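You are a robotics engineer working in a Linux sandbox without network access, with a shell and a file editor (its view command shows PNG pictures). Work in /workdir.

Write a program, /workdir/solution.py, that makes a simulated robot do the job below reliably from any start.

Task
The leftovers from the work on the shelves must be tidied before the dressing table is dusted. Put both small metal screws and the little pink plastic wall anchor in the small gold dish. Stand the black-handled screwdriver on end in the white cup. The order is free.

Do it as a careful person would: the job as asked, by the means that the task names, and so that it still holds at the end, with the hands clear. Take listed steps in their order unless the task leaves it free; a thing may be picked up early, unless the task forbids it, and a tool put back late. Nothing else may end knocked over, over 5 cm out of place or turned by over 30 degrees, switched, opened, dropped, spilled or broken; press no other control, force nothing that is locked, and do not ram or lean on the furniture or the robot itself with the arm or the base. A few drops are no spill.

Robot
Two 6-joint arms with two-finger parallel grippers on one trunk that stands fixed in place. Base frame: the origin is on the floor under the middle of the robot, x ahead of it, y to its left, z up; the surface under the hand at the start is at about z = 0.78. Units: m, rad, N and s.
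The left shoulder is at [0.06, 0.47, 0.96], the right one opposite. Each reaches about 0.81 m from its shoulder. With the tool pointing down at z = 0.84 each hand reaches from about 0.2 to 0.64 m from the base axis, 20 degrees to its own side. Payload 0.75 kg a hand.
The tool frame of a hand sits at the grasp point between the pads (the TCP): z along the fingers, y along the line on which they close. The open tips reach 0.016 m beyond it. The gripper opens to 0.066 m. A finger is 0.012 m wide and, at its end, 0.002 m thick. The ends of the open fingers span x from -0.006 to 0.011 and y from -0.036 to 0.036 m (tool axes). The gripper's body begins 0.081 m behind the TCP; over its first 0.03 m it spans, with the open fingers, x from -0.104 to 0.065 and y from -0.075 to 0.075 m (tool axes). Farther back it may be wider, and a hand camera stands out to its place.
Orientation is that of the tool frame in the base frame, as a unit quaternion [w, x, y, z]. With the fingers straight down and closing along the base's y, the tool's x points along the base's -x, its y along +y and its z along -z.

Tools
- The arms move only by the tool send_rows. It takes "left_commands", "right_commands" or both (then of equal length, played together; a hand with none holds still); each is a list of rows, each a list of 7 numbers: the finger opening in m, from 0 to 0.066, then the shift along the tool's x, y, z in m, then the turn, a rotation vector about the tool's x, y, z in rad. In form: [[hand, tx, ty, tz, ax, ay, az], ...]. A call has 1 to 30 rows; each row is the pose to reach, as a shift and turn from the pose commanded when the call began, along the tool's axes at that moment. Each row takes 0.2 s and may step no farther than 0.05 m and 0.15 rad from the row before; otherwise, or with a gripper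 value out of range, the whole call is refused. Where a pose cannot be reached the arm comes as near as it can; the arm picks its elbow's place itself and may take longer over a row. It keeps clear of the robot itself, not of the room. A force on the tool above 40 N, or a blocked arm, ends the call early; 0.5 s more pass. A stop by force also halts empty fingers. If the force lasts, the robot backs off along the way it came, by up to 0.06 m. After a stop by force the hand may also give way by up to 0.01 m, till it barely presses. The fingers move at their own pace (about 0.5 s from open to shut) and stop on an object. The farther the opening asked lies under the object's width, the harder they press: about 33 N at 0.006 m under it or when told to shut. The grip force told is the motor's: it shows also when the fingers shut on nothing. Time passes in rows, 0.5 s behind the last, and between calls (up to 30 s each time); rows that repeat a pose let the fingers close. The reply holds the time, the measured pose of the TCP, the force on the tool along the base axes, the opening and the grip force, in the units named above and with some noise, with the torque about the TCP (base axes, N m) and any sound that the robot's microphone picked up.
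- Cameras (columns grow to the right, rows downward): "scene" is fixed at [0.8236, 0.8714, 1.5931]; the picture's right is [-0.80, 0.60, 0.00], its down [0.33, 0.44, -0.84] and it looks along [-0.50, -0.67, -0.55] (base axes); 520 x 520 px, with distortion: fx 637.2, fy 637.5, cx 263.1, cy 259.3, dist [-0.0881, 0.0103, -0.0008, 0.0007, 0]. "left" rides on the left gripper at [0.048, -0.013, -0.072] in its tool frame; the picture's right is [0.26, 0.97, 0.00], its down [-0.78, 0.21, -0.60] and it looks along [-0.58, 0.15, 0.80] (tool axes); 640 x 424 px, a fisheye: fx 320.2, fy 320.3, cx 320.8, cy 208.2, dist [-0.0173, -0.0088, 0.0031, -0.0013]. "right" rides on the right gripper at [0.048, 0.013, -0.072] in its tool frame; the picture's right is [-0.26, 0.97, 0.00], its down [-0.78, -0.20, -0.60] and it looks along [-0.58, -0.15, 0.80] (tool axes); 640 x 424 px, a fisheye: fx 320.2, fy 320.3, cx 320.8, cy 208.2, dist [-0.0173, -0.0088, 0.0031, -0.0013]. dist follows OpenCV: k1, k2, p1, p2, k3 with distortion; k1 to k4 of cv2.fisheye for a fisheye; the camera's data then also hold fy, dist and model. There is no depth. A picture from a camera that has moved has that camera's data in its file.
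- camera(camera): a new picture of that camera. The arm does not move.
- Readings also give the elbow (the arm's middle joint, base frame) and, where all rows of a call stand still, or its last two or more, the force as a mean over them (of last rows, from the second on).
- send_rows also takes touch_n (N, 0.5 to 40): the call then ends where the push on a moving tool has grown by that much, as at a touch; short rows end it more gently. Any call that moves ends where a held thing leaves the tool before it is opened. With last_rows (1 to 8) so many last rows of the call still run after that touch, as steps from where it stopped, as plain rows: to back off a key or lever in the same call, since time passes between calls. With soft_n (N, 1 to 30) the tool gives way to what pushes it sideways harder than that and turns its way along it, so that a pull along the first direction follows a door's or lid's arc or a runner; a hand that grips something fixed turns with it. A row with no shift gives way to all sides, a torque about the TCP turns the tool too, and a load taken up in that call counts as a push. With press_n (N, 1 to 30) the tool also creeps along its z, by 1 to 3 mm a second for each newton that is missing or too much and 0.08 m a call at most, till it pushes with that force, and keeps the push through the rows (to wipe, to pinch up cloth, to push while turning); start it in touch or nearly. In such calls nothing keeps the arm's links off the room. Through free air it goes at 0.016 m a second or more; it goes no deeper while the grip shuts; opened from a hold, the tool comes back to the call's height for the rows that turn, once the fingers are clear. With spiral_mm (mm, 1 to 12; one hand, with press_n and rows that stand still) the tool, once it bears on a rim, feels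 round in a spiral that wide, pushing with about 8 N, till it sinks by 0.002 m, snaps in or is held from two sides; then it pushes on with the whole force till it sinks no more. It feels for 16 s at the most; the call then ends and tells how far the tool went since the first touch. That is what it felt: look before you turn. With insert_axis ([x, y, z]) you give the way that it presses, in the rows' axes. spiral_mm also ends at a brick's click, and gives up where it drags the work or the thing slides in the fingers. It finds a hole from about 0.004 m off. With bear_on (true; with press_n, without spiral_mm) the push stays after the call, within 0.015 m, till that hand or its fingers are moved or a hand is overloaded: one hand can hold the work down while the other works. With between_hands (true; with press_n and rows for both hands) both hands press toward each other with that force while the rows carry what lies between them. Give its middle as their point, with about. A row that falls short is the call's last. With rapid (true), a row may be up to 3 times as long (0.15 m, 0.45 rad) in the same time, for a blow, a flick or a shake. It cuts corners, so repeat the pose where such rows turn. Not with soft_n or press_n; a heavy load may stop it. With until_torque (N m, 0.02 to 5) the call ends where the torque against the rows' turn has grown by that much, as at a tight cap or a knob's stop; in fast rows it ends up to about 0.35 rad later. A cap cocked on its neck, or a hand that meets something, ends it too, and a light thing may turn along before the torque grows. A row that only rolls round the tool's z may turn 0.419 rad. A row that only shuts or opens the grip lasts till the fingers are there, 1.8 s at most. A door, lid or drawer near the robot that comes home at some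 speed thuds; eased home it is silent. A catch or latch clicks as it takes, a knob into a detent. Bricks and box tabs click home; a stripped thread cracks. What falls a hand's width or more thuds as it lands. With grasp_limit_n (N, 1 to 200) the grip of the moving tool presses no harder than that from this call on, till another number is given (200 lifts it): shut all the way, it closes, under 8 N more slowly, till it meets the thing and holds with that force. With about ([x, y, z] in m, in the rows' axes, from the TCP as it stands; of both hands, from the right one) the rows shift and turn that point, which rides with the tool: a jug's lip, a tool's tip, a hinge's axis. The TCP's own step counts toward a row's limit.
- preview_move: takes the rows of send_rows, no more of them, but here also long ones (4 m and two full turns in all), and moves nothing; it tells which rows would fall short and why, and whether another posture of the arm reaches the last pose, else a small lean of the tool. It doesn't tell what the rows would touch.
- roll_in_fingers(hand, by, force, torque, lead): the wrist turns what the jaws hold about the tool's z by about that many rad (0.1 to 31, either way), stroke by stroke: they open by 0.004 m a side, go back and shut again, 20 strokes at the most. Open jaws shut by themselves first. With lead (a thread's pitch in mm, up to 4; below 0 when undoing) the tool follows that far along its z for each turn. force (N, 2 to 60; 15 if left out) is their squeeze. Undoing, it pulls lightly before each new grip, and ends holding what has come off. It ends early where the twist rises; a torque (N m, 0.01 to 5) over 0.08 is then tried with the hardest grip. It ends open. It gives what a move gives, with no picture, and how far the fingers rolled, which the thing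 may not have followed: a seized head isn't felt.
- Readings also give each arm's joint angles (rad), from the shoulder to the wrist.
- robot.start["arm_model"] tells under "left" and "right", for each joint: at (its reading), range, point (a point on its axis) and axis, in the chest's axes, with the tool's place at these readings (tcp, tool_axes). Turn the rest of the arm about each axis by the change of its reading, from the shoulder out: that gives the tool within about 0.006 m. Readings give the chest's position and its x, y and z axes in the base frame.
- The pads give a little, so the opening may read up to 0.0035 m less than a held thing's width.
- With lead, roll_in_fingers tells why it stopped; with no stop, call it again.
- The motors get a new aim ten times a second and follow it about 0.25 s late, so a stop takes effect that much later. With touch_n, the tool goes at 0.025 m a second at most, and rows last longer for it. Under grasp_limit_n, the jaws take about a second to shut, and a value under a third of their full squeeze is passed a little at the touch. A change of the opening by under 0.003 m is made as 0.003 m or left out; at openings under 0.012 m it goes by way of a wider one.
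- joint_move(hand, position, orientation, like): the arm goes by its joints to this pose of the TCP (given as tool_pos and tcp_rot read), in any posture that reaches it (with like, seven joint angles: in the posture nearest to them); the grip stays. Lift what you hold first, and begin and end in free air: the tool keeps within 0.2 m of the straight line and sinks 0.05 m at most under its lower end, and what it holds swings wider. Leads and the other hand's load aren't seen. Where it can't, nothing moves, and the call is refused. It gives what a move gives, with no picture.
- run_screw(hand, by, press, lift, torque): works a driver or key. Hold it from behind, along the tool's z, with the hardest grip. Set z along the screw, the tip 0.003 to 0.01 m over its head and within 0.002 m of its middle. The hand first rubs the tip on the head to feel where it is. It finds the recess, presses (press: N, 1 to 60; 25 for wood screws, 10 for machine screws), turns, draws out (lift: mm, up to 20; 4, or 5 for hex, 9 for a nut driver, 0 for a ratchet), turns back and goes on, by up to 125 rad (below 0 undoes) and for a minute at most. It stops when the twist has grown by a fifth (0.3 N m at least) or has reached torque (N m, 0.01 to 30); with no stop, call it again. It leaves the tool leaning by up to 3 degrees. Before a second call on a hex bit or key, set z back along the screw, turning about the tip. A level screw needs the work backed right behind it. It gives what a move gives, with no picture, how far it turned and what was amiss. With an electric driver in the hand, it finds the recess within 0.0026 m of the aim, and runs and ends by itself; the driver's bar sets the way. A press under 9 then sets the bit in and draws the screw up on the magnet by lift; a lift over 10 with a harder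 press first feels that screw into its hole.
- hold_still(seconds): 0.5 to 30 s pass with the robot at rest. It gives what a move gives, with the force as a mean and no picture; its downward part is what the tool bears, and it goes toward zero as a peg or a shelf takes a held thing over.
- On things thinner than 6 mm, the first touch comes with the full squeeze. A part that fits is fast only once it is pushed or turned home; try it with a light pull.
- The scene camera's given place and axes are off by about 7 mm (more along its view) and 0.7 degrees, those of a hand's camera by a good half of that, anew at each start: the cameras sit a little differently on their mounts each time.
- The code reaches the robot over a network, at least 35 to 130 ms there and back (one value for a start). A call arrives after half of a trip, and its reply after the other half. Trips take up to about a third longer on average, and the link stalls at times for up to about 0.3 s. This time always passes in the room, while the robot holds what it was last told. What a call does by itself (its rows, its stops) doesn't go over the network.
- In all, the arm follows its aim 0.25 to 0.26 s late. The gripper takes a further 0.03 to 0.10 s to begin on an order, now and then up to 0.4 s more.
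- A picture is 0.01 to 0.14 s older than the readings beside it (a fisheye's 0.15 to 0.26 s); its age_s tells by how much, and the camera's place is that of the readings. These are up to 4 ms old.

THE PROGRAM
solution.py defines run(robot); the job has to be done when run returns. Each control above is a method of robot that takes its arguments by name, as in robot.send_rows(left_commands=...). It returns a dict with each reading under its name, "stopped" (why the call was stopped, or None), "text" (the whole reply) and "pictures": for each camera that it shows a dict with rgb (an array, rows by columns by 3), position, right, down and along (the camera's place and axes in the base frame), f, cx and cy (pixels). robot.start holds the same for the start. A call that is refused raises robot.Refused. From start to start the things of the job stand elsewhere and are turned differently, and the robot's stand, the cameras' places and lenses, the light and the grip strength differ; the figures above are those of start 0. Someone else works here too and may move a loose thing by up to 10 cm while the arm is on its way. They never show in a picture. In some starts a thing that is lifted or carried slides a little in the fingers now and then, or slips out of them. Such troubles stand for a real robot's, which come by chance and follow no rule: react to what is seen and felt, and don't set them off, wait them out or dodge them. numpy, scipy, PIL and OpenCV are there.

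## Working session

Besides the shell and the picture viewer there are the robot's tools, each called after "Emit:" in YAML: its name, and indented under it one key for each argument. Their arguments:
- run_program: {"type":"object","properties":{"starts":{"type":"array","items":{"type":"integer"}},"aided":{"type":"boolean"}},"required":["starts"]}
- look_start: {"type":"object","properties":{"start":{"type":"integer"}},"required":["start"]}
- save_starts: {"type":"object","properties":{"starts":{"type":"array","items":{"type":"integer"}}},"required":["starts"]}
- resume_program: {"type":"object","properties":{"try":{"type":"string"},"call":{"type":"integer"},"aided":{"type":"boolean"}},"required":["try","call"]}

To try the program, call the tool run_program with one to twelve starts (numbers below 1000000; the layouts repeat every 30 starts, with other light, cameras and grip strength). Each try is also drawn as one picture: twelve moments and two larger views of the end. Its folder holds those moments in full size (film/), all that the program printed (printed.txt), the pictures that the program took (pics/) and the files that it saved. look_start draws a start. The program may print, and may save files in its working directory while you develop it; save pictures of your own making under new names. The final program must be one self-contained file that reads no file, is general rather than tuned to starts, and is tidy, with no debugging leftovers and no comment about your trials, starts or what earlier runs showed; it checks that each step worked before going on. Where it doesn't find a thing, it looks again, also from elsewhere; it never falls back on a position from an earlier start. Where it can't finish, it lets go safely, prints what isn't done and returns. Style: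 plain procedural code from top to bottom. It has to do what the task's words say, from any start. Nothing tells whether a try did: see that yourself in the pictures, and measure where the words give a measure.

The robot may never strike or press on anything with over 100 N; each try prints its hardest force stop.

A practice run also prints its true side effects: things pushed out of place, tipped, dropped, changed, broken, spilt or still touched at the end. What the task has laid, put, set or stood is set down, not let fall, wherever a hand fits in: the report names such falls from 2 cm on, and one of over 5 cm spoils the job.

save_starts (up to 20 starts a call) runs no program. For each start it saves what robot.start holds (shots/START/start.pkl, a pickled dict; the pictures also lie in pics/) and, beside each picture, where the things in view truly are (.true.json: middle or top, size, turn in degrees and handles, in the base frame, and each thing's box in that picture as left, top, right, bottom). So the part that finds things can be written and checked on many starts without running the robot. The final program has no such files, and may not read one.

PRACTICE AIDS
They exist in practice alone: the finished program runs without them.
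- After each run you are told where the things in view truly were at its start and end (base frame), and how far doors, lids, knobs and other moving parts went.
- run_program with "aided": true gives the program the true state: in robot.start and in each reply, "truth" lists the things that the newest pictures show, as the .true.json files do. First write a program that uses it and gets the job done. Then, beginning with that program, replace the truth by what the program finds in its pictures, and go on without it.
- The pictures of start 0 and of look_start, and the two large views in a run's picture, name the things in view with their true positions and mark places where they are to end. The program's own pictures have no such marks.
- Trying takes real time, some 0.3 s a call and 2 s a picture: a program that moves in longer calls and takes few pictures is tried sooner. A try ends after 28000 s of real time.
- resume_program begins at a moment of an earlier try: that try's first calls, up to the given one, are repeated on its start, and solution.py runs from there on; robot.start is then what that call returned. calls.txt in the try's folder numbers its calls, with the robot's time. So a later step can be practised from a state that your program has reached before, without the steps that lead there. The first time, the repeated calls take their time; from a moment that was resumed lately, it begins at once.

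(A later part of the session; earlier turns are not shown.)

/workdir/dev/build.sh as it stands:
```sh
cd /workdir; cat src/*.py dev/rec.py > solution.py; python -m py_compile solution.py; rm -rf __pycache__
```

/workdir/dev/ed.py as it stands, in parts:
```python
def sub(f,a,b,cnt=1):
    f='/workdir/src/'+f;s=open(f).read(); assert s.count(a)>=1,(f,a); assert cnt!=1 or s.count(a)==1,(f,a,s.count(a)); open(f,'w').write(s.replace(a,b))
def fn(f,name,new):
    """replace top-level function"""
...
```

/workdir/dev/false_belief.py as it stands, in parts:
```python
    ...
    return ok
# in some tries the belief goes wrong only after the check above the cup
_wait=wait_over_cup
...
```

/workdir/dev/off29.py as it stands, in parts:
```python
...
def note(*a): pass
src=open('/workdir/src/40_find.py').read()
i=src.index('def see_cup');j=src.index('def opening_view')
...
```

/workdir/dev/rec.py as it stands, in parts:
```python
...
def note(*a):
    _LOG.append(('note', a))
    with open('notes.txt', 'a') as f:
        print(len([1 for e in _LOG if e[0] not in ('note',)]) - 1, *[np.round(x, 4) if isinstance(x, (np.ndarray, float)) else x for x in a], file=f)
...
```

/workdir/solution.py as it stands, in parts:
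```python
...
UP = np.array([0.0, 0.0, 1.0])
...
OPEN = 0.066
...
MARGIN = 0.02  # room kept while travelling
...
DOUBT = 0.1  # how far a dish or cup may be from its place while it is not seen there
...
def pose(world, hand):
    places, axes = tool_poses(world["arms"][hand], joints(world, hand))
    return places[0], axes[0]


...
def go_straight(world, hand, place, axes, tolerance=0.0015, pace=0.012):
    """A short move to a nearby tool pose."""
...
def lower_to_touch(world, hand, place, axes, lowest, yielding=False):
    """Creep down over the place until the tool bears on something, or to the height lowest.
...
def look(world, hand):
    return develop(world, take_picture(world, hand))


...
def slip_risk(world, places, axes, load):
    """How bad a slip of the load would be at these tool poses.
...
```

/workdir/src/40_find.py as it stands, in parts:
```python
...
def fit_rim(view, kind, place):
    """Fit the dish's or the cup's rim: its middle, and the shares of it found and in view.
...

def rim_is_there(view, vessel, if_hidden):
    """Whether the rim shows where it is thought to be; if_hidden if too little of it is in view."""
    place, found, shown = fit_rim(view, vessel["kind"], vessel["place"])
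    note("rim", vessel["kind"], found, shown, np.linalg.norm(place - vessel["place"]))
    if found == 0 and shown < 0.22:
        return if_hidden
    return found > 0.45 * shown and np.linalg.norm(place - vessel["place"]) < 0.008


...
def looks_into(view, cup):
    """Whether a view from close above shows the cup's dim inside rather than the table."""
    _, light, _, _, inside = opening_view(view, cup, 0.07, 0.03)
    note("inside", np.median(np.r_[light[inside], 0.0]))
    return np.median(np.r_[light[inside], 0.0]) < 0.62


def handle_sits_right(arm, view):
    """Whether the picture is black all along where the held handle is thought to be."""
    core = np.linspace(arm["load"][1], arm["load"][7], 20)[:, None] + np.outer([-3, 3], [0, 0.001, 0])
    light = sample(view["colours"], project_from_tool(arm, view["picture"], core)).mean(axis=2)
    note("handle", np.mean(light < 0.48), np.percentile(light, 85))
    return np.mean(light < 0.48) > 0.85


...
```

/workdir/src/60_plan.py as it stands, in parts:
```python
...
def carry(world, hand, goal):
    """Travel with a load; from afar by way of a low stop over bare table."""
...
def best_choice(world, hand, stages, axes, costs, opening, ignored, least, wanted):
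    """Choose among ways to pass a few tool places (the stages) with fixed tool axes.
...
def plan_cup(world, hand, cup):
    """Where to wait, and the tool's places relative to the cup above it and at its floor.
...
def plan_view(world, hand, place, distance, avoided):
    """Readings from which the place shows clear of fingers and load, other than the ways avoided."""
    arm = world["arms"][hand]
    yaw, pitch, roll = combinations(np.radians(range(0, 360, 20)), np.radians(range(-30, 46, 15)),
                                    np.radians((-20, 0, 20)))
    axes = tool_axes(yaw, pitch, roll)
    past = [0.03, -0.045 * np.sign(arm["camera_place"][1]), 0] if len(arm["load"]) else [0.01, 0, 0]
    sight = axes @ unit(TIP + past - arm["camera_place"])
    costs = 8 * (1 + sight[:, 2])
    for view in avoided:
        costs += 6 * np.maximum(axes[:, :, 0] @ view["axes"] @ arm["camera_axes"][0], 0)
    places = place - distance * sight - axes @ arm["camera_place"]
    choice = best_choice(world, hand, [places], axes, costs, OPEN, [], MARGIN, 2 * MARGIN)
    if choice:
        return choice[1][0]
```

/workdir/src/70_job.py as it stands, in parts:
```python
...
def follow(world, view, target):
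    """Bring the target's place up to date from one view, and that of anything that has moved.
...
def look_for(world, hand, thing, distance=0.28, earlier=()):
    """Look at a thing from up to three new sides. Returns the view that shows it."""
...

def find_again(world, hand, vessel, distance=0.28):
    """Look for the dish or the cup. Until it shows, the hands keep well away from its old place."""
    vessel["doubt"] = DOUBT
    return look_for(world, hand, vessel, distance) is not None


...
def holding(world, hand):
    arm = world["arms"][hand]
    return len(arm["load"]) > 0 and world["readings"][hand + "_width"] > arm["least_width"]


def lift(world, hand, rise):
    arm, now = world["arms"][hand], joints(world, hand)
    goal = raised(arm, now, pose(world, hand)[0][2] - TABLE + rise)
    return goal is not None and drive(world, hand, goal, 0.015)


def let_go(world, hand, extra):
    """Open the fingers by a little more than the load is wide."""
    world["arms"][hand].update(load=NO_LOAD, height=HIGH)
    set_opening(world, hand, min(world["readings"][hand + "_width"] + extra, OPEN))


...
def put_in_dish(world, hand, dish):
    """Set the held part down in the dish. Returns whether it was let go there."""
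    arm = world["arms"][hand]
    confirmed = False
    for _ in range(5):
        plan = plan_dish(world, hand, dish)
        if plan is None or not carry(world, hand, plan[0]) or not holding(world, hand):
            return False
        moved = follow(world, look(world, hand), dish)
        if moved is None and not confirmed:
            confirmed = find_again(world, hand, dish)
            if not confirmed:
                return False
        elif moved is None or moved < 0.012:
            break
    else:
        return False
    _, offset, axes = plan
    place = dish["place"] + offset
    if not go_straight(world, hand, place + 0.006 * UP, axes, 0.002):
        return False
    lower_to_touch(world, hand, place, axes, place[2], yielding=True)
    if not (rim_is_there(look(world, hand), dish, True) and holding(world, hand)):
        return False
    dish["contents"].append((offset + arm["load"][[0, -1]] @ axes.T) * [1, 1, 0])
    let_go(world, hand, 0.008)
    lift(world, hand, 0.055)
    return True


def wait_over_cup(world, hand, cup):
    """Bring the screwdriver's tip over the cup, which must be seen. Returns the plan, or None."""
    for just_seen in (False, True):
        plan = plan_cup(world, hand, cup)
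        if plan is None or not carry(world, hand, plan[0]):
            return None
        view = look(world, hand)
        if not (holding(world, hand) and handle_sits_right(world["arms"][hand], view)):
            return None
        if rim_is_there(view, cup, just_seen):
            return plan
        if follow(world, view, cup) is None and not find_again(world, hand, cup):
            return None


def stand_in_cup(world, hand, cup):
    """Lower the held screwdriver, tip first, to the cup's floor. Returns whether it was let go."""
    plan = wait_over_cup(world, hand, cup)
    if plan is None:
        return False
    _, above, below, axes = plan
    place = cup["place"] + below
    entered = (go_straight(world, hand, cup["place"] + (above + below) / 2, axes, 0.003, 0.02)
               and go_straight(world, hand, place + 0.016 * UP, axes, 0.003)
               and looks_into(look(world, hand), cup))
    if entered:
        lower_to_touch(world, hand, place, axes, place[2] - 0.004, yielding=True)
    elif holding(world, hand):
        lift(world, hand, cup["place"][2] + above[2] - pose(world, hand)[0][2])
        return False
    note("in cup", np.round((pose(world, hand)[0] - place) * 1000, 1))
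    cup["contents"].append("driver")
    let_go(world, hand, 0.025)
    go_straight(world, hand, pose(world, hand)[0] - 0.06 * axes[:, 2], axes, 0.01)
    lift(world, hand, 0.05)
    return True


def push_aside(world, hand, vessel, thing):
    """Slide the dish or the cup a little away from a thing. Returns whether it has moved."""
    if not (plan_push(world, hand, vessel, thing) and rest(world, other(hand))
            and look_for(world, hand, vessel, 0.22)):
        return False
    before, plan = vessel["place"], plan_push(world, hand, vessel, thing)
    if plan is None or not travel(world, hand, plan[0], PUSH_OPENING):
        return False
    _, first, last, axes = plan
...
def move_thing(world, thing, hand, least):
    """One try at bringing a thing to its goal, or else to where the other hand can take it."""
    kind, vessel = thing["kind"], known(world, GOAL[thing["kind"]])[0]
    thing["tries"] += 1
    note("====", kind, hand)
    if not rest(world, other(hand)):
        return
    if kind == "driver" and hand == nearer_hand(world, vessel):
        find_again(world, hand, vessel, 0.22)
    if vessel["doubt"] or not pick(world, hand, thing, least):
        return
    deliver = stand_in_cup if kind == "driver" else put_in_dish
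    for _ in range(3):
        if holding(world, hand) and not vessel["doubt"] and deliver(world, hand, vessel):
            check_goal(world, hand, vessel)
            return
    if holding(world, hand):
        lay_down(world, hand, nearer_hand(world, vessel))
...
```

```bash
cd /workdir; python dev/brief.py 021_start106 | cut -c1-300 | head -8; grep STOPPED runs/021_start106/notes.txt | cut -c1-110; python - <<'EOF'
exec(open('dev/ed.py').read())
sub('60_plan.py','''    places = place - distance * sight - axes @ arm["camera_place"]
    choice = best_choice(world, hand, [places], axes, costs, OPEN, [], MARGIN, 2 * MARGIN)
''','''    places = place - distance * sight - axes @ arm["camera_place"]
    if len(arm["load"]):
        costs += 20 * slip_risk(world, places, axes, arm["load"])
    choice = best_choice(world, hand, [places], axes, costs, OPEN, [], MARGIN, 2 * MARGIN)
''')
sub('70_job.py','''def find_again(world, hand, vessel, distance=0.28):
    """Look for the dish or the cup. Until it shows, the hands keep well away from its old place."""
    vessel["doubt"] = DOUBT
    return look_for(world, hand, vessel, distance) is not None
''','''def find_again(world, hand, vessel):
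    """Look for the dish or the cup, from low down if the hand is loaded.

    Until it shows, the hands keep well away from its old place.
    """
    vessel["doubt"] = DOUBT
    return look_for(world, hand, vessel, 0.14 if len(world["arms"][hand]["load"]) else 0.22) is not None
''')
sub('70_job.py','''        find_again(world, hand, vessel, 0.22)
''','''        find_again(world, hand, vessel)
''')
fn('70_job.py','wait_over_cup','')
fn('70_job.py','stand_in_cup','''
def stand_in_cup(world, hand, cup):
    """Lower the held screwdriver, tip first, to the cup's floor. Returns whether it was let go."""
    plan = plan_cup(world, hand, cup)
    if plan is None or not carry(world, hand, plan[0]):
        return False
    view = look(world, hand)
    if not (holding(world, hand) and handle_sits_right(world["arms"][hand], view)):
        return False
    if not rim_is_there(view, cup):
        if follow(world, view, cup) is None:
            find_again(world, hand, cup)
        return False
    _, above, below, axes = plan
    place = cup["place"] + below
    entered = (go_straight(world, hand, cup["place"] + (above + below) / 2, axes, 0.003, 0.02)
               and looks_into(look(world, hand), cup)
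               and go_straight(world, hand, place + 0.016 * UP, axes, 0.003))
    if entered:
        lower_to_touch(world, hand, place, axes, place[2] - 0.004, yielding=True)
    elif holding(world, hand):
        lift(world, hand, cup["place"][2] + above[2] - pose(world, hand)[0][2])
        find_again(world, hand, cup)
        return False
    note("in cup", np.round((pose(world, hand)[0] - place) * 1000, 1))
    cup["contents"].append("driver")
    let_go(world, hand, 0.025)
    go_straight(world, hand, pose(world, hand)[0] - 0.06 * axes[:, 2], axes, 0.01)
    lift(world, hand, 0.05)
    return True
''')
fn('40_find.py','rim_is_there','''
def rim_is_there(view, vessel):
    """Whether the rim is where it is thought to be, as far as the view shows that place."""
    place, found, shown = fit_rim(view, vessel["kind"], vessel["place"])
    note("rim", vessel["kind"], found, shown, np.linalg.norm(place - vessel["place"]))
    return shown < 0.22 or (found > 0.45 * shown and np.linalg.norm(place - vessel["place"]) < 0.008)
''')
sub('70_job.py','rim_is_there(look(world, hand), dish, True)','rim_is_there(look(world, hand), dish)')
sub('40_find.py','''    note("inside", np.median(np.r_[light[inside], 0.0]))''','''    note("inside", np.median(np.r_[light[inside], 0.0]), inside.sum())''')
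s=open('dev/false_belief.py').read();open('dev/false_belief.py','w').write(s[:s.index('# in some tries')])
EOF
cat src/*.py dev/rec.py dev/false_belief.py > solution.py; python -m py_compile solution.py; rm -rf __pycache__
```

```text
021_start106 50 stock d8 c8 d9 s7 s6 a6 
  50 SCREW LEFT g0,0,0,0.0 w0.0024 77 FALSE dish [51. 53. 0.] 82 MOVED dish T [-49.4, -51.3] r0.38/0.38/1 D139/0 
  98 SCREW LEFT g0,0,0,0.0 w0.0024 r0.43/0.43/1 D298/0 
  134 ANCHOR LEFT g0,24,0,0.0 153 STOP hand): the force on the tool p 155 STOP hand): the force on the tool p w0.0058 r0.38/0.42/3 D319/150 
  182 DRIVER RIGHT g0,-20,-5,-0.004 dz2.1 w0.0228 h1.00/0.22 206 FALSE cup [-94. 1. 0.] h1.00/0.17 r0.00/0.11/0 213 unseen cup 216 unseen cup 219 MOVED cup T [93.9, -2.0] h1.00/0.17 r0.00/0.14/0 222 FALSE late [-59. 69. 0.] 224 STOP  hand): the force on the tool  h1.00/0.17 r0.00/0.12/0 228 unseen c
153 STOPPED send_rows stopped in row 2 (left hand): the force on the tool passed its limit at 40 N (the readin
155 STOPPED send_rows stopped in row 2 (left hand): the force on the tool passed its limit at 40 N (the readin
224 STOPPED send_rows stopped in row 3 (right hand): the force on the tool passed its limit at 51 N (the readi
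```

Emit:
run_program:
  starts: [106,104,114,100,115,108]
  aided: true

```text
start 106: the program ran to its end; ended at 340 s after 251 calls; force stops 0; side effects: none; picture: runs/022_start106/film.png
truly, at the start (base frame, m): wood screw middle [0.333, 0.085, 0.784], turned 98.0 degrees; gilt dish middle [0.415, 0.258, 0.792], turned -52.0 degrees; wood screw middle [0.383, 0.075, 0.784], turned -105.0 degrees; wall anchor middle [0.412, -0.09, 0.783], turned -65.0 degrees; screwdriver middle [0.454, -0.006, 0.79], turned -85.0 degrees; brush cup middle [0.475, -0.235, 0.833], turned 143.0 degrees; polish cap middle [0.58, -0.03, 0.821], turned 90.0 degrees; lipstick cap middle [0.59, 0.13, 0.83], turned 90.0 degrees; lipstick middle [0.59, 0.13, 0.814], turned 90.0 degrees; nail polish middle [0.58, -0.03, 0.805], turned 90.0 degrees; makeup brush middle [0.64, -0.12, 0.796], turned -180.0 degrees; lipstick cap middle [0.64, 0.05, 0.83], turned 90.0 degrees; makeup brush middle [0.64, -0.18, 0.796], turned 176.0 degrees
truly, at the end (base frame, m): wood screw middle [0.404, 0.249, 0.788], turned 137.0 degrees; gilt dish middle [0.415, 0.258, 0.792], turned -52.0 degrees; wood screw middle [0.424, 0.265, 0.788], turned -51.0 degrees; wall anchor middle [0.416, 0.258, 0.787], turned 123.0 degrees; screwdriver middle [0.475, -0.224, 0.861], turned -76.0 degrees; brush cup middle [0.476, -0.235, 0.833], turned 143.0 degrees
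truly, parts that move: middle table drawer slides from 0 (shut) to 330 (open) mm: 0 at the start, 0 to 0 on the way, 0 at the end; left table drawer slides from 0 (shut) to 330 (open) mm: 0 at the start, 0 to 0 on the way, 0 at the end; soap pump slides from 0 (shut) to 13 (open) mm: -0 at the start, -0 to -0 on the way, -0 at the end; powder compact lid turns from 0 (shut) to 115 (open) degrees: -0 at the start, -0 to -0 on the way, -0 at the end

start 104: the program ran to its end; ended at 510 s after 380 calls; force stops 0; side effects: none; picture: runs/022_start104/film.png
truly, at the start (base frame, m): wood screw middle [0.356, 0.009, 0.784], turned 40.0 degrees; gilt dish middle [0.448, 0.222, 0.792], turned 125.0 degrees; wood screw middle [0.497, 0.01, 0.784], turned 170.0 degrees; wall anchor middle [0.442, 0.024, 0.783], turned 148.0 degrees; screwdriver middle [0.405, -0.049, 0.79], turned -170.0 degrees; brush cup middle [0.376, -0.239, 0.833], turned 116.0 degrees; polish cap middle [0.53, -0.03, 0.821], turned 90.0 degrees; lipstick cap middle [0.54, 0.13, 0.83], turned 90.0 degrees; nail polish middle [0.53, -0.03, 0.805], turned 90.0 degrees; lipstick middle [0.54, 0.13, 0.814], turned 90.0 degrees; makeup brush middle [0.59, -0.12, 0.796], turned -180.0 degrees; makeup brush middle [0.59, -0.18, 0.796], turned 176.0 degrees; lipstick cap middle [0.59, 0.05, 0.83], turned 90.0 degrees; polish cap middle [0.62, -0.05, 0.821], turned 110.0 degrees; lipstick middle [0.59, 0.05, 0.814], turned 90.0 degrees; middle table drawer middle [0.419, -0.051, 0.671], slid to 0.0 (shut 0.0, open 0.33)
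truly, at the end (base frame, m): wood screw middle [0.455, 0.216, 0.788], turned 59.0 degrees; gilt dish middle [0.448, 0.222, 0.792], turned 125.0 degrees; wood screw middle [0.44, 0.229, 0.788], turned -135.0 degrees; wall anchor middle [0.45, 0.222, 0.787], turned -131.0 degrees; screwdriver middle [0.379, -0.249, 0.862], turned 101.0 degrees; brush cup middle [0.376, -0.239, 0.833], turned 116.0 degrees
truly, parts that move: middle table drawer slides from 0 (shut) to 330 (open) mm: 0 at the start, 0 to 0 on the way, 0 at the end; soap pump slides from 0 (shut) to 13 (open) mm: -0 at the start, -0 to -0 on the way, -0 at the end; glass cleaner trigger turns from 0 (shut) to 20 (open) degrees: -0 at the start, -0 to -0 on the way, -0 at the end

start 114: the program ran to its end; ended at 339 s after 256 calls; force stops 0; side effects: none; picture: runs/022_start114/film.png
truly, at the start (base frame, m): wood screw middle [0.297, 0.171, 0.784], turned -128.0 degrees; gilt dish middle [0.271, 0.279, 0.792], turned -134.0 degrees; wood screw middle [0.496, 0.256, 0.784], turned -74.0 degrees; wall anchor middle [0.373, -0.065, 0.783], turned -96.0 degrees; screwdriver middle [0.366, 0.058, 0.79], turned 53.0 degrees; brush cup middle [0.455, -0.239, 0.833], turned -157.0 degrees; lipstick cap middle [0.54, 0.18, 0.83], turned 90.0 degrees; lipstick middle [0.54, 0.18, 0.814], turned 90.0 degrees; polish cap middle [0.53, 0.02, 0.821], turned 90.0 degrees; lipstick cap middle [0.59, 0.1, 0.83], turned 90.0 degrees; nail polish middle [0.53, 0.02, 0.805], turned 90.0 degrees; makeup brush middle [0.59, -0.07, 0.796], turned -180.0 degrees; lipstick middle [0.59, 0.1, 0.814], turned 90.0 degrees; lipstick cap middle [0.65, 0.21, 0.83], turned 90.0 degrees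; makeup brush middle [0.59, -0.13, 0.796], turned 176.0 degrees; lipstick middle [0.65, 0.21, 0.814], turned 90.0 degrees
truly, at the end (base frame, m): wood screw middle [0.28, 0.272, 0.788], turned -119.0 degrees; gilt dish middle [0.271, 0.279, 0.792], turned -134.0 degrees; wood screw middle [0.273, 0.278, 0.788], turned -119.0 degrees; wall anchor middle [0.263, 0.288, 0.787], turned -135.0 degrees; screwdriver middle [0.449, -0.23, 0.861], turned -58.0 degrees; brush cup middle [0.455, -0.239, 0.833], turned -158.0 degrees; bead bracelet middle [0.283, 0.853, 0.99], turned 90.0 degrees
truly, parts that move: middle table drawer slides from 0 (shut) to 330 (open) mm: 0 at the start, 0 to 0 on the way, 0 at the end; soap pump slides from 0 (shut) to 13 (open) mm: -0 at the start, -0 to -0 on the way, -0 at the end

start 100: the program ran to its end; ended at 307 s after 226 calls; force stops 0; side effects: none; picture: runs/022_start100/film.png
truly, at the start (base frame, m): wood screw middle [0.367, 0.028, 0.784], turned 10.0 degrees; gilt dish middle [0.282, 0.256, 0.792], turned -94.0 degrees; wood screw middle [0.485, 0.132, 0.784], turned 61.0 degrees; wall anchor middle [0.263, 0.037, 0.783], turned -125.0 degrees; screwdriver middle [0.4, -0.095, 0.79], turned 17.0 degrees; brush cup middle [0.351, -0.29, 0.833], turned -165.0 degrees; polish cap middle [0.53, -0.08, 0.821], turned 90.0 degrees; nail polish middle [0.53, -0.08, 0.805], turned 90.0 degrees; lipstick cap middle [0.54, 0.08, 0.83], turned 90.0 degrees; lipstick middle [0.54, 0.08, 0.814], turned 90.0 degrees; makeup brush middle [0.59, -0.17, 0.796], turned -180.0 degrees; lipstick cap middle [0.59, 0.0, 0.83], turned 90.0 degrees; polish cap middle [0.62, -0.1, 0.821], turned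 110.0 degrees; makeup brush middle [0.59, -0.23, 0.796], turned 176.0 degrees; middle table drawer middle [0.419, -0.101, 0.671], slid to 0.0 (shut 0.0, open 0.33); lipstick middle [0.59, 0.0, 0.814], turned 90.0 degrees
truly, at the end (base frame, m): wood screw middle [0.293, 0.257, 0.788], turned -76.0 degrees; gilt dish middle [0.282, 0.256, 0.792], turned -94.0 degrees; wood screw middle [0.273, 0.247, 0.788], turned 134.0 degrees; wall anchor middle [0.282, 0.253, 0.787], turned 115.0 degrees; screwdriver middle [0.351, -0.28, 0.861], turned -92.0 degrees; brush cup middle [0.351, -0.29, 0.833], turned -165.0 degrees; cotton scrap middle [0.569, 0.52, 0.784], turned 90.0 degrees
truly, parts that move: middle table drawer slides from 0 (shut) to 330 (open) mm: 0 at the start, 0 to 0 on the way, 0 at the end; soap pump slides from 0 (shut) to 13 (open) mm: -0 at the start, -0 to -0 on the way, -0 at the end; powder compact lid turns from 0 (shut) to 115 (open) degrees: -0 at the start, -0 to -0 on the way, -0 at the end

start 115: the program ran to its end; ended at 383 s after 284 calls; force stops 0; side effects: none; picture: runs/022_start115/film.png
truly, at the start (base frame, m): wood screw middle [0.515, 0.115, 0.784], turned -60.0 degrees; gilt dish middle [0.444, 0.25, 0.792], turned 37.0 degrees; wood screw middle [0.57, 0.001, 0.784], turned -171.0 degrees; wall anchor middle [0.491, -0.072, 0.783], turned 164.0 degrees; screwdriver middle [0.41, -0.211, 0.79], turned -92.0 degrees; brush cup middle [0.314, -0.196, 0.833], turned 127.0 degrees; polish cap middle [0.58, -0.08, 0.821], turned 90.0 degrees; nail polish middle [0.58, -0.08, 0.805], turned 90.0 degrees; lipstick cap middle [0.59, 0.08, 0.83], turned 90.0 degrees; makeup brush middle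 [0.64, -0.17, 0.796], turned -180.0 degrees; lipstick middle [0.59, 0.08, 0.814], turned 90.0 degrees; middle table drawer middle [0.469, -0.101, 0.671], slid to 0.0 (shut 0.0, open 0.33)
truly, at the end (base frame, m): wood screw middle [0.454, 0.248, 0.788], turned -105.0 degrees; gilt dish middle [0.443, 0.25, 0.792], turned 37.0 degrees; wood screw middle [0.433, 0.253, 0.787], turned -116.0 degrees; wall anchor middle [0.441, 0.247, 0.787], turned -120.0 degrees; screwdriver middle [0.314, -0.186, 0.861], turned -89.0 degrees; brush cup middle [0.314, -0.196, 0.833], turned 127.0 degrees
truly, parts that move: middle table drawer slides from 0 (shut) to 330 (open) mm: 0 at the start, 0 to 0 on the way, 0 at the end; left table drawer slides from 0 (shut) to 330 (open) mm: 0 at the start, 0 to 0 on the way, 0 at the end; powder compact lid turns from 0 (shut) to 115 (open) degrees: -0 at the start, -0 to -0 on the way, -0 at the end

start 108: the program ran to its end; ended at 403 s after 312 calls; force stops 3, the hardest at 40 N; side effects: none; picture: runs/022_start108/film.png
truly, at the start (base frame, m): wood screw middle [0.384, 0.071, 0.784], turned 121.0 degrees; gilt dish middle [0.338, 0.272, 0.792], turned 54.0 degrees; wood screw middle [0.515, 0.037, 0.784], turned 103.0 degrees; wall anchor middle [0.395, 0.033, 0.783], turned -164.0 degrees; screwdriver middle [0.471, -0.166, 0.79], turned -85.0 degrees; brush cup middle [0.345, -0.208, 0.833], turned 12.0 degrees; polish cap middle [0.53, -0.03, 0.821], turned 90.0 degrees; nail polish middle [0.53, -0.03, 0.805], turned 90.0 degrees; makeup brush middle [0.59, -0.18, 0.796], turned 176.0 degrees; makeup brush middle [0.59, -0.12, 0.796], turned -180.0 degrees; lipstick cap middle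 [0.54, 0.13, 0.83], turned 90.0 degrees; polish cap middle [0.62, -0.05, 0.821], turned 110.0 degrees; lipstick middle [0.54, 0.13, 0.814], turned 90.0 degrees; lipstick cap middle [0.59, 0.05, 0.83], turned 90.0 degrees; nail polish middle [0.62, -0.05, 0.805], turned 110.0 degrees; middle table drawer middle [0.419, -0.051, 0.671], slid to 0.0 (shut 0.0, open 0.33)
truly, at the end (base frame, m): wood screw middle [0.348, 0.272, 0.788], turned 90.0 degrees; gilt dish middle [0.338, 0.272, 0.792], turned 54.0 degrees; wood screw middle [0.339, 0.271, 0.786], turned 92.0 degrees; wall anchor middle [0.324, 0.273, 0.787], turned -90.0 degrees; screwdriver middle [0.344, -0.198, 0.861], turned -92.0 degrees; brush cup middle [0.345, -0.208, 0.833], turned 12.0 degrees
truly, parts that move: middle table drawer slides from 0 (shut) to 330 (open) mm: 0 at the start, 0 to 0 on the way, 0 at the end; glass cleaner trigger turns from 0 (shut) to 20 (open) degrees: -0 at the start, -0 to -0 on the way, -0 at the end; soap pump slides from 0 (shut) to 13 (open) mm: -0 at the start, -0 to -0 on the way, -0 at the end; powder compact lid turns from 0 (shut) to 115 (open) degrees: -0 at the start, -0 to -0 on the way, -0 at the end
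```

```bash
cd /workdir; sh dev/build.sh; python dev/brief.py 022 | grep 'FALSE\|stock\|SLIP\|STOP' | cut -c1-420
```

```text
022_start100 50 stock d5 c4 d4 s8 s8 a8 
  50 SCREW LEFT g0,0,0,0.0 w0.0025 75 FALSE dish [64. 55. 0.] 80 unseen dish 83 MOVED dish T [-64.3, -53.4] r0.43/0.46/1 D148/0 
  172 DRIVER RIGHT g0,15,0,-0.012 w0.0227 h1.00/0.16 193 FALSE cup [75. 14. 0.] h1.00/0.11 r0.00/0.42/0 199 MOVED cup T [-75.6, -12.7] h1.00/0.11 r0.44/0.44/1 207 inside 0.39265177 1458 in-4.0 C649 
022_start104 50 stock d9 c4 d8 s9 s6 a7 
  50 SCREW LEFT g0,24,0,0.0 w0.0024 74 FALSE dish [-68. 72. 0.] 82 MOVED dish T [65.2, -72.0] r0.33/0.35/2 D141/0 
  191 DRIVER RIGHT g0,-5,0,-0.004 w0.0224 h1.00/0.19 224 FALSE cup [-73. -61. 0.] h1.00/0.13 r0.00/0.26/0 232 unseen cup 236 unseen cup 239 unseen cup 242 unseen cup dropT 315 stock d9 c4 d6 
022_start106 50 stock d8 c8 d9 s7 s7 a6 
  50 SCREW LEFT g0,0,0,0.0 w0.0024 70 FALSE dish [ -1. -69. 0.] 77 MOVED dish T [2.2, 68.6] r0.42/0.42/0 D161/0 
  179 DRIVER RIGHT g0,-20,-5,-0.004 w0.0228 h1.00/0.21 205 FALSE cup [-49. -17. 0.] h1.00/0.16 r0.00/0.10/0 215 inside 1.016786 774 219 MOVED cup T [48.6, 17.3] h1.00/0.17 r0.00/0.10/0 226 inside 0.48398605 716 in-0.8 C711 
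022_start108 50 stock d6 c4 d8 s12 s7 a8 
  78 SCREW LEFT g0,16,-5,0.0 83 unseen screw 88 MOVED screw T [54.4, -7.7] g0,16,-27,0.0 114 STOP hand): the force on the tool p 117 STOP hand): the force on the tool p w0.0022 127 FALSE dish [72. 41. 0.] 133 unseen dish 136 unseen dish 139 MOVED dish T [-70.7, -39.7] 140 SLIP dropF 145 MOVED screw T [-14.7, -24.3] 
  145 SCREW LEFT g0,0,0,0.0 158 STOP hand): the force on the tool p w0.0026 r0.43/0.44/1 D133/0 
  212 DRIVER RIGHT g0,20,-9,-0.02 220 MOVED driver T [1.1, -6.2] w0.023 h1.00/0.16 233 FALSE cup [ 51. -16. 0.] h1.00/0.12 r0.00/0.40/0 239 unseen cup 242 unseen cup 248 MOVED cup T [-50.0, 13.9] h1.00/0.13 r0.40/0.40/3 255 inside 0.42962897 1333 in-4.1 C684 
022_start114 50 stock d5 c7 d7 s8 s6 a6 
  50 SCREW LEFT g0,0,0,0.0 w0.0025 70 FALSE dish [30. 95. 0.] 72 SLIP dropF 78 MOVED screw T [36.4, -14.3] 78 MOVED dish F [-27.8, -93.6] 
  188 DRIVER RIGHT g0,20,0,-0.012 w0.0227 h1.00/0.19 218 FALSE cup [-20. 63. 0.] h1.00/0.10 r0.00/0.38/0 225 MOVED cup T [20.1, -61.3] h1.00/0.11 r0.40/0.40/2 233 inside 0.3734969 999 in-1.1 C704 
022_start115 50 stock d9 c4 d4 s13 s9 a10 
  50 SCREW LEFT g-10,48,5,0.0 58 unseen screw g-10,40,5,-0.005 68 unseen screw w0.0023 96 FALSE dish [-60. -15. 0.] 103 unseen dish 106 MOVED dish T [60.4, 16.7] r0.39/0.39/2 D154/0 
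  217 DRIVER RIGHT g0,30,0,-0.012 w0.0226 h1.00/0.18 246 FALSE cup [-14. -51. 0.] h1.00/0.11 r0.00/0.36/0 253 unseen cup 257 MOVED cup T [13.7, 50.7] h1.00/0.11 r0.36/0.36/1 264 inside 0.38417268 986 in-3.5 C776 
```

```bash
cd /workdir && ls && cp -r src src_v3 && wc -l src/*.py && cat dev/build.sh && cat src/10_head.py src/20_motion.py
```

```text
dev
pics
runs
shots
solution.py
src
src_v1
src_v2
start0
view
  214 src/10_head.py
  123 src/20_motion.py
  203 src/30_camera.py
  318 src/40_find.py
  120 src/50_map.py
  312 src/60_plan.py
  430 src/70_job.py
 1720 total
cd /workdir; cat src/*.py dev/rec.py > solution.py; python -m py_compile solution.py; rm -rf __pycache__
"""Put two screws and a wall anchor in the gold dish and stand the screwdriver in the cup.

The hands look over the table, and the program calibrates wrists and cameras from those
pictures. Each thing is then picked with a grasp that keeps clear of its neighbours, and set
down by touch. All lengths are in metres and all angles in radians.
"""
import itertools

import cv2
import numpy as np
from scipy import ndimage
from scipy.optimize import least_squares
from scipy.spatial.transform import Rotation

HANDS = ("left", "right")
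TABLE = 0.78
UP = np.array([0.0, 0.0, 1.0])

# The robot.
JOINTS = [0, 1, 3, 4, 5, 6]
PLAY = np.array([0.002, 0.017, 0.0065, 0.002, 0.0025, 0.002])  # how far each joint trails
STRETCHED = 0.85  # the elbow's angle below which the arm is hard to place
STIFFNESS = 2500.0  # N/m
OPEN = 0.066
TIP = np.array([0.0025, 0.0, 0.016])  # middle of the fingers' ends, in the tool frame
NO_LOAD = np.zeros((0, 3))
STAND_FRONT, STAND_TOP = 0.18, 0.915

# Poses of the left hand as x, y, z and yaw, pitch, roll in degrees; the right hand mirrors them.
REST = (0.25, 0.42, 1.08, 0, 0, 0)
SURVEY = ((0.24, 0.30, 1.04, 0, -5, 0), (0.22, 0.06, 1.04, 10, -5, 0),
          (0.32, 0.04, 1.02, -10, 0, 12), (0.43, 0.07, 1.00, 0, 15, 12),
          (0.50, 0.12, 1.00, -90, 12, -15), (0.53, 0.23, 1.00, -125, -5, -15),
          (0.38, 0.33, 1.02, -55, 0, -15), (0.33, 0.06, 1.00, 55, -5, 15))

# The things.
COUNT = {"dish": 1, "cup": 1, "driver": 1, "screw": 2, "anchor": 1}
GOAL = {"screw": "dish", "anchor": "dish", "driver": "cup"}
PART_LENGTH = {"screw": 0.037, "anchor": 0.026}
PART_AXIS = 0.003
DISH_RADIUS, DISH_HEIGHT, DISH_FLOOR_RADIUS, DISH_FLOOR = 0.040, 0.024, 0.023, 0.003
CUP_RADIUS, CUP_BORE, CUP_HEIGHT, CUP_FLOOR = 0.042, 0.0375, 0.105, 0.006
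HANDLE_LENGTH, HANDLE_RADIUS = 0.092, 0.0115
DRIVER_AHEAD = 0.132  # from the middle of the handle to the tip
CLOTH_HEIGHT = 0.022
CARVED_HEIGHT = {"dish": (-1.0, 0.1), "cup": (-1.0, 0.15), "driver": (0.005, 0.048),
                 "screw": (-1.0, 0.031), "anchor": (-1.0, 0.031)}  # what the map may show there
KEEP_OFF = {"dish": -0.005, "cup": 0.002, "driver": 0.01}  # what is seen nearer is part of these

# Grasps to choose from: the opening; skews, pitches and rolls in degrees; places along the thing.
# The later sets of each are for tight spots.
PART_GRASPS = (
    (0.021, range(-30, 31, 10), range(-32, 49, 8), (-5, 0, 5), (-0.005, 0.0, 0.005)),
    (0.024, range(-45, 46, 15), range(-32, 49, 8), (-5, 0, 5), (-0.01, 0.0, 0.01)),
    (0.015, range(-24, 25, 12), range(-32, 57, 8), range(-27, 28, 9), (-0.008, 0.0, 0.008)))
DRIVER_GRASPS = (
    (0.042, (-6, 0, 6), range(-30, 41, 5), (-9, -5, 0, 5, 9), (-0.02, -0.012, -0.004)),
    (0.034, (-10, 0, 10), range(-45, 46, 15), range(-27, 28, 9), (-0.03, -0.012, 0.006, 0.022)))
ROOMY, NARROW, TIGHT = 0.006, 0.002, -0.002  # room round a grasp, by the cautious map

# Sliding the dish or the cup aside: the opening, the way before the touch and the most in all.
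PUSH_OPENING, PUSH_RUN_UP, PUSH_LIMIT = 0.03, 0.013, 0.04

# The part of the table that is searched and mapped: x from, x to, y from, y to.
AREA = (0.14, 0.72, -0.56, 0.52)
EDGE_STRIP = 0.27  # up to this x, what is not table in a picture is taken for its front edge
PIXEL = 0.001
CELL = 0.004
MARGIN = 0.02  # room kept while travelling
LOW, HIGH = 0.05, 0.14  # travelling heights: with a small part, and clear of the cup's top
DOUBT = 0.1  # how far a dish or cup may be from its place while it is not seen there


# ---------------------------------------------------------------- geometry

def turn(vector):
    """Rotation matrix (or matrices) of a rotation vector."""
    return Rotation.from_rotvec(vector).as_matrix()


def turn_vector(matrix):
    return Rotation.from_matrix(matrix).as_rotvec()


def unit(vector):
    return vector / np.linalg.norm(vector, axis=-1, keepdims=True)


def heading(yaw):
    return np.stack([np.cos(yaw), np.sin(yaw), 0.0 * yaw], axis=-1)


def at_height(place, height):
    return np.array([place[0], place[1], TABLE + height])


def tool_axes(yaw, pitch=0.0, roll=0.0):
    """Fingers down with the tool's -x along yaw; pitch swings the fingers toward that side."""
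    angles = np.stack(np.broadcast_arrays(yaw, np.pi - pitch, roll), axis=-1)
    return Rotation.from_euler("ZYX", angles).as_matrix()


def combinations(*choices):
    """One array for each list of choices, which together hold every combination."""
    return np.array(list(itertools.product(*choices)), float).T


# ---------------------------------------------------------------- the arms

def new_arm(start, hand):
    model = start["arm_model"][hand]
    chest = np.array(start["chest position"])
    axes = np.array(start["chest axes"]).T
    return {
        "at": np.array(model["at"])[JOINTS],
        "range": np.array(model["range"])[JOINTS],
        "points": np.array(model["point"])[JOINTS] @ axes.T + chest,
        "axes": unit(np.array(model["axis"])[JOINTS] @ axes.T),
        "tcp": axes @ model["tcp"] + chest,
        "tool": Rotation.from_matrix(axes @ np.array(model["tool_axes"]).T).as_matrix(),
        "offsets": np.zeros(6),
        "shift": np.zeros(3),
        "trail": np.zeros(6),
        "opening": OPEN,
        "load": NO_LOAD,
        "height": HIGH,
    }


def chain(arm, angles):
    """Tool places, tool axes, joint axes and joint places for rows of joint angles."""
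    angles = np.atleast_2d(angles)
    rotation = np.tile(np.eye(3), (len(angles), 1, 1))
    shift = np.zeros((len(angles), 3))
    axes, points = [], []
    for joint, (axis, point) in enumerate(zip(arm["axes"], arm["points"])):
        axes.append(rotation @ axis)
        points.append(rotation @ point + shift)
        rotation = rotation @ turn(np.outer(angles[:, joint] - arm["at"][joint], axis))
        shift = points[-1] - rotation @ point
    return (rotation @ arm["tcp"] + shift, rotation @ arm["tool"],
            np.stack(axes, axis=1), np.stack(points, axis=1))


def tool_poses(arm, readings):
    """Where the tool really is at these joint readings, by the calibration."""
    places, axes, _, _ = chain(arm, readings + arm["offsets"])
    return places + arm["shift"], axes


def solve(arm, places, axes, near=None):
    """Joint readings for tool poses, and whether each is reached with room to spare."""
    places = np.atleast_2d(places) - arm["shift"]
    axes = np.reshape(axes, (-1, 3, 3))
    if near is None:
        angles = np.tile([arm["at"][0], 0.2, 1.4, 0.0, 1.2, 0.0], (len(places), 1))
        was, goal = arm["tcp"] - arm["points"][0], places - 0.2 * axes[:, :, 2] - arm["points"][0]
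        swing = np.arctan2(goal[:, 1], goal[:, 0]) - np.arctan2(was[1], was[0])
        angles[:, 0] += swing * arm["axes"][0, 2]
        _, tool, joint_axes, _ = chain(arm, angles)
        twist = turn_vector(axes @ tool.transpose(0, 2, 1))
        angles[:, 5] += np.sum(twist * joint_axes[:, 5], axis=1)
    else:
        angles = np.broadcast_to(near + arm["offsets"], (len(places), 6)).copy()
    for _ in range(25):
        tcp, tool, joint_axes, points = chain(arm, angles)
        error = np.hstack([places - tcp, 0.2 * turn_vector(axes @ tool.transpose(0, 2, 1))])
        if np.abs(error).max() < 1e-5:
            break
        jacobian = np.concatenate([np.cross(joint_axes, tcp[:, None] - points),
                                   0.2 * joint_axes], axis=2)
        step = np.linalg.solve(jacobian @ jacobian.transpose(0, 2, 1) + 1e-4 * np.eye(6),
                               jacobian @ error[:, :, None])[:, :, 0]
        angles += step / np.maximum(1.0, np.abs(step).max(axis=1, keepdims=True) / 0.4)
        angles[:, 2] = np.maximum(angles[:, 2], 0.3)
    if near is None:
        flipped = angles[:, 4] < 0
        angles[flipped, 3:] = angles[flipped, 3:] * [1, -1, 1] + [np.pi, 0, np.pi]
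        angles[:, 3:] = (angles[:, 3:] + np.pi) % (2 * np.pi) - np.pi
    angles -= arm["offsets"]
    inside = (angles > arm["range"][:, 0] + 0.1) & (angles < arm["range"][:, 1] - 0.1)
    bent = (angles[:, 2] > 0.45) & (angles[:, 4] > 0.3) & (np.abs(angles[:, 3]) < 2.0)
    return angles, (np.abs(error).max(axis=1) < 5e-4) & inside.all(axis=1) & bent


def finger_sections(opening, side):
    """Corners of a finger's cross-sections, from its end to its root, in the tool frame."""
    sections = []
    for back in np.arange(0.0, 0.1, 0.008):
        half = min(0.005 + 0.36 * back, 0.027)
        inner = opening / 2 + 0.1 * min(back, 0.06)
        outer = opening / 2 + min(0.002 + 0.45 * back, 0.027)
        sections.append([TIP + [x, side * y, -back] for x in (-half, half) for y in (inner, outer)])
    return np.array(sections)


def box_points(low, high, step):
    spans = [np.linspace(a, b, int(np.ceil((b - a) / step)) + 1) for a, b in zip(low, high)]
    return combinations(*spans).T


def finger_points(opening):
    sections = np.vstack([finger_sections(opening, side) for side in (-1, 1)])
    faces = [(1 - part) * sections[:, 1] + part * sections[:, 3] for part in (0.25, 0.5, 0.75)]
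    return np.vstack([sections.reshape(-1, 3), *faces])


def body_points():
    """Points that outline the fingers' rail, the camera, the bracket opposite and the wrist."""
    return np.vstack([box_points([-0.03, -0.077, -0.081], [0.03, 0.077, -0.081], 0.016),
                      box_points([-0.03, -0.077, -0.105], [0.03, 0.077, -0.105], 0.031),
                      box_points([0.04, -0.025, -0.1], [0.067, 0.025, -0.07], 0.03),
                      box_points([-0.106, -0.025, -0.14], [-0.05, 0.025, -0.083], 0.029),
                      box_points([-0.04, -0.04, -0.2], [0.04, 0.04, -0.13], 0.04)])

# ---------------------------------------------------------------- moving

def other(hand):
    return HANDS[hand == "left"]


def joints(world, hand):
    return np.array(world["readings"][hand + "_joint angles"])[JOINTS]


def pose(world, hand):
    places, axes = tool_poses(world["arms"][hand], joints(world, hand))
    return places[0], axes[0]


def send(world, hand, rows):
    """Returns whether the rows ran to their end."""
    robot = world["robot"]
    try:
        world["readings"] = robot.send_rows(**{hand + "_commands": np.array(rows).tolist()})
    except robot.Refused as refusal:
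        print("A move was refused:", refusal)
        return False
    return world["readings"]["stopped"] is None


def set_opening(world, hand, opening):
    """A stop by force halts the fingers and eases the arm, so the order is then given again."""
    world["arms"][hand]["opening"] = opening
    for _ in range(2):
        if send(world, hand, [[opening, 0, 0, 0, 0, 0, 0]] * 3):
            return


def shift_command(world, hand, lead, way, pace):
    """Change the commanded joint angles by lead at once, then by way at pace metres a row."""
    arm = world["arms"][hand]
    start = joints(world, hand) + arm["trail"]
    places, axes, _, _ = chain(arm, start + np.outer(np.linspace(0, 1, 11), way))
    length = np.linalg.norm(np.diff(places, axis=0), axis=1).max()
    angle = np.linalg.norm(turn_vector(axes[:-1].transpose(0, 2, 1) @ axes[1:]), axis=1).max()
    count = int(np.ceil(10 * max(length / pace, angle / 0.12, 0.01)))
    path = np.vstack([start, start + lead + np.outer(np.linspace(0, 1, count + 1), way)])
    places, axes, _, _ = chain(arm, path)
    for first in range(0, len(path) - 1, 24):
        rows = slice(first + 1, first + 25)
        shifts = (places[rows] - places[first]) @ axes[first]
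        turns = turn_vector(axes[first].T @ axes[rows])
        if not send(world, hand, np.c_[np.full(len(shifts), arm["opening"]), shifts, turns]):
            return False
    return True


def stopped_by_friction(world, hand):
    """On a nearly straight arm the joints' friction alone reads as a level force at the limit."""
    return ("force" in str(world["readings"]["stopped"]) and joints(world, hand)[2] < STRETCHED
            and abs(world["readings"][hand + "_force"][2]) < 12.0)


def drive(world, hand, goal, pace=0.035):
    """One move to the goal readings. Each joint is led by the play that friction gives it."""
    arm = world["arms"][hand]
    before = joints(world, hand)
    way = np.where(np.abs(goal - before) > 0.0012, goal - before, 0.0)
    trail = np.where(way == 0, arm["trail"], np.sign(way) * PLAY)
    finished = shift_command(world, hand, trail - arm["trail"], way, pace)
    moved = joints(world, hand) - before
    arm["trail"] = np.where(np.abs(moved) > 0.0025, np.sign(moved) * PLAY,
                            np.clip(trail + way - moved, -PLAY, PLAY)) * finished
    return finished or stopped_by_friction(world, hand)


def settle(world, hand, goal, tolerance, pace=0.035):
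    """Move to the goal readings and correct until the tool is within the tolerance."""
    place, axes = (value[0] for value in tool_poses(world["arms"][hand], goal))
    for attempt in range(7):
        now_place, now_axes = pose(world, hand)
        miss = max(np.linalg.norm(now_place - place),
                   0.08 * np.linalg.norm(turn_vector(now_axes.T @ axes)))
        if miss < tolerance or attempt == 6:
            note("settled", hand, attempt, miss * 1000)
            return miss < tolerance + 0.004
        if not drive(world, hand, goal, pace):
            return False


def go_straight(world, hand, place, axes, tolerance=0.0015, pace=0.012):
    """A short move to a nearby tool pose."""
    goal, reached = solve(world["arms"][hand], place, axes, joints(world, hand))
    found = tool_poses(world["arms"][hand], goal)[0][0]
    if not reached[0] and np.linalg.norm(found - place) > 0.002:
        return False
    return settle(world, hand, goal[0], tolerance, pace)


def lower_to_touch(world, hand, place, axes, lowest, yielding=False):
    """Creep down over the place until the tool bears on something, or to the height lowest.

    Returns whether it touched, and takes back the push that built up. A touch is a push beyond
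    the joints' friction while the tool sinks no more; a yielding load is felt by the push alone.
    """
    arm = world["arms"][hand]
    step = 0.0017
    heights, forces, friction = [pose(world, hand)[0][2]], [0.0], [5.0]
    while heights[-1] > lowest + 0.0007 and len(heights) < 50:
        goal = solve(arm, [place[0], place[1], heights[-1] - step], axes, joints(world, hand))[0][0]
        finished = drive(world, hand, goal)
        heights.append(pose(world, hand)[0][2])
        forces.append(world["readings"][hand + "_force"][2])
        push = np.array(forces[-2:]) - max(np.median(friction), 3.0)
        stalled = heights[max(len(heights) - 3, 0)] - heights[-1] < 0.0009 or push[-1] > 13.0
        if not finished or (push.min() > 3.0 and push[-1] > 5.0 and (stalled or yielding)):
            note("touch", np.round(np.diff(heights) * 1000, 1).tolist(), forces)
            now = joints(world, hand)
            here, here_axes = pose(world, hand)
            eased = here + UP * np.clip(push[-1] / STIFFNESS, 0, 0.006)
            shift_command(world, hand, 0.0, solve(arm, eased, here_axes, now)[0][0] - now, 0.01)
            return True
        if heights[-2] - heights[-1] > 0.001:
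            friction.append(forces[-1])
    note("no touch", np.round(np.diff(heights) * 1000, 1).tolist(), forces)
    return False
```

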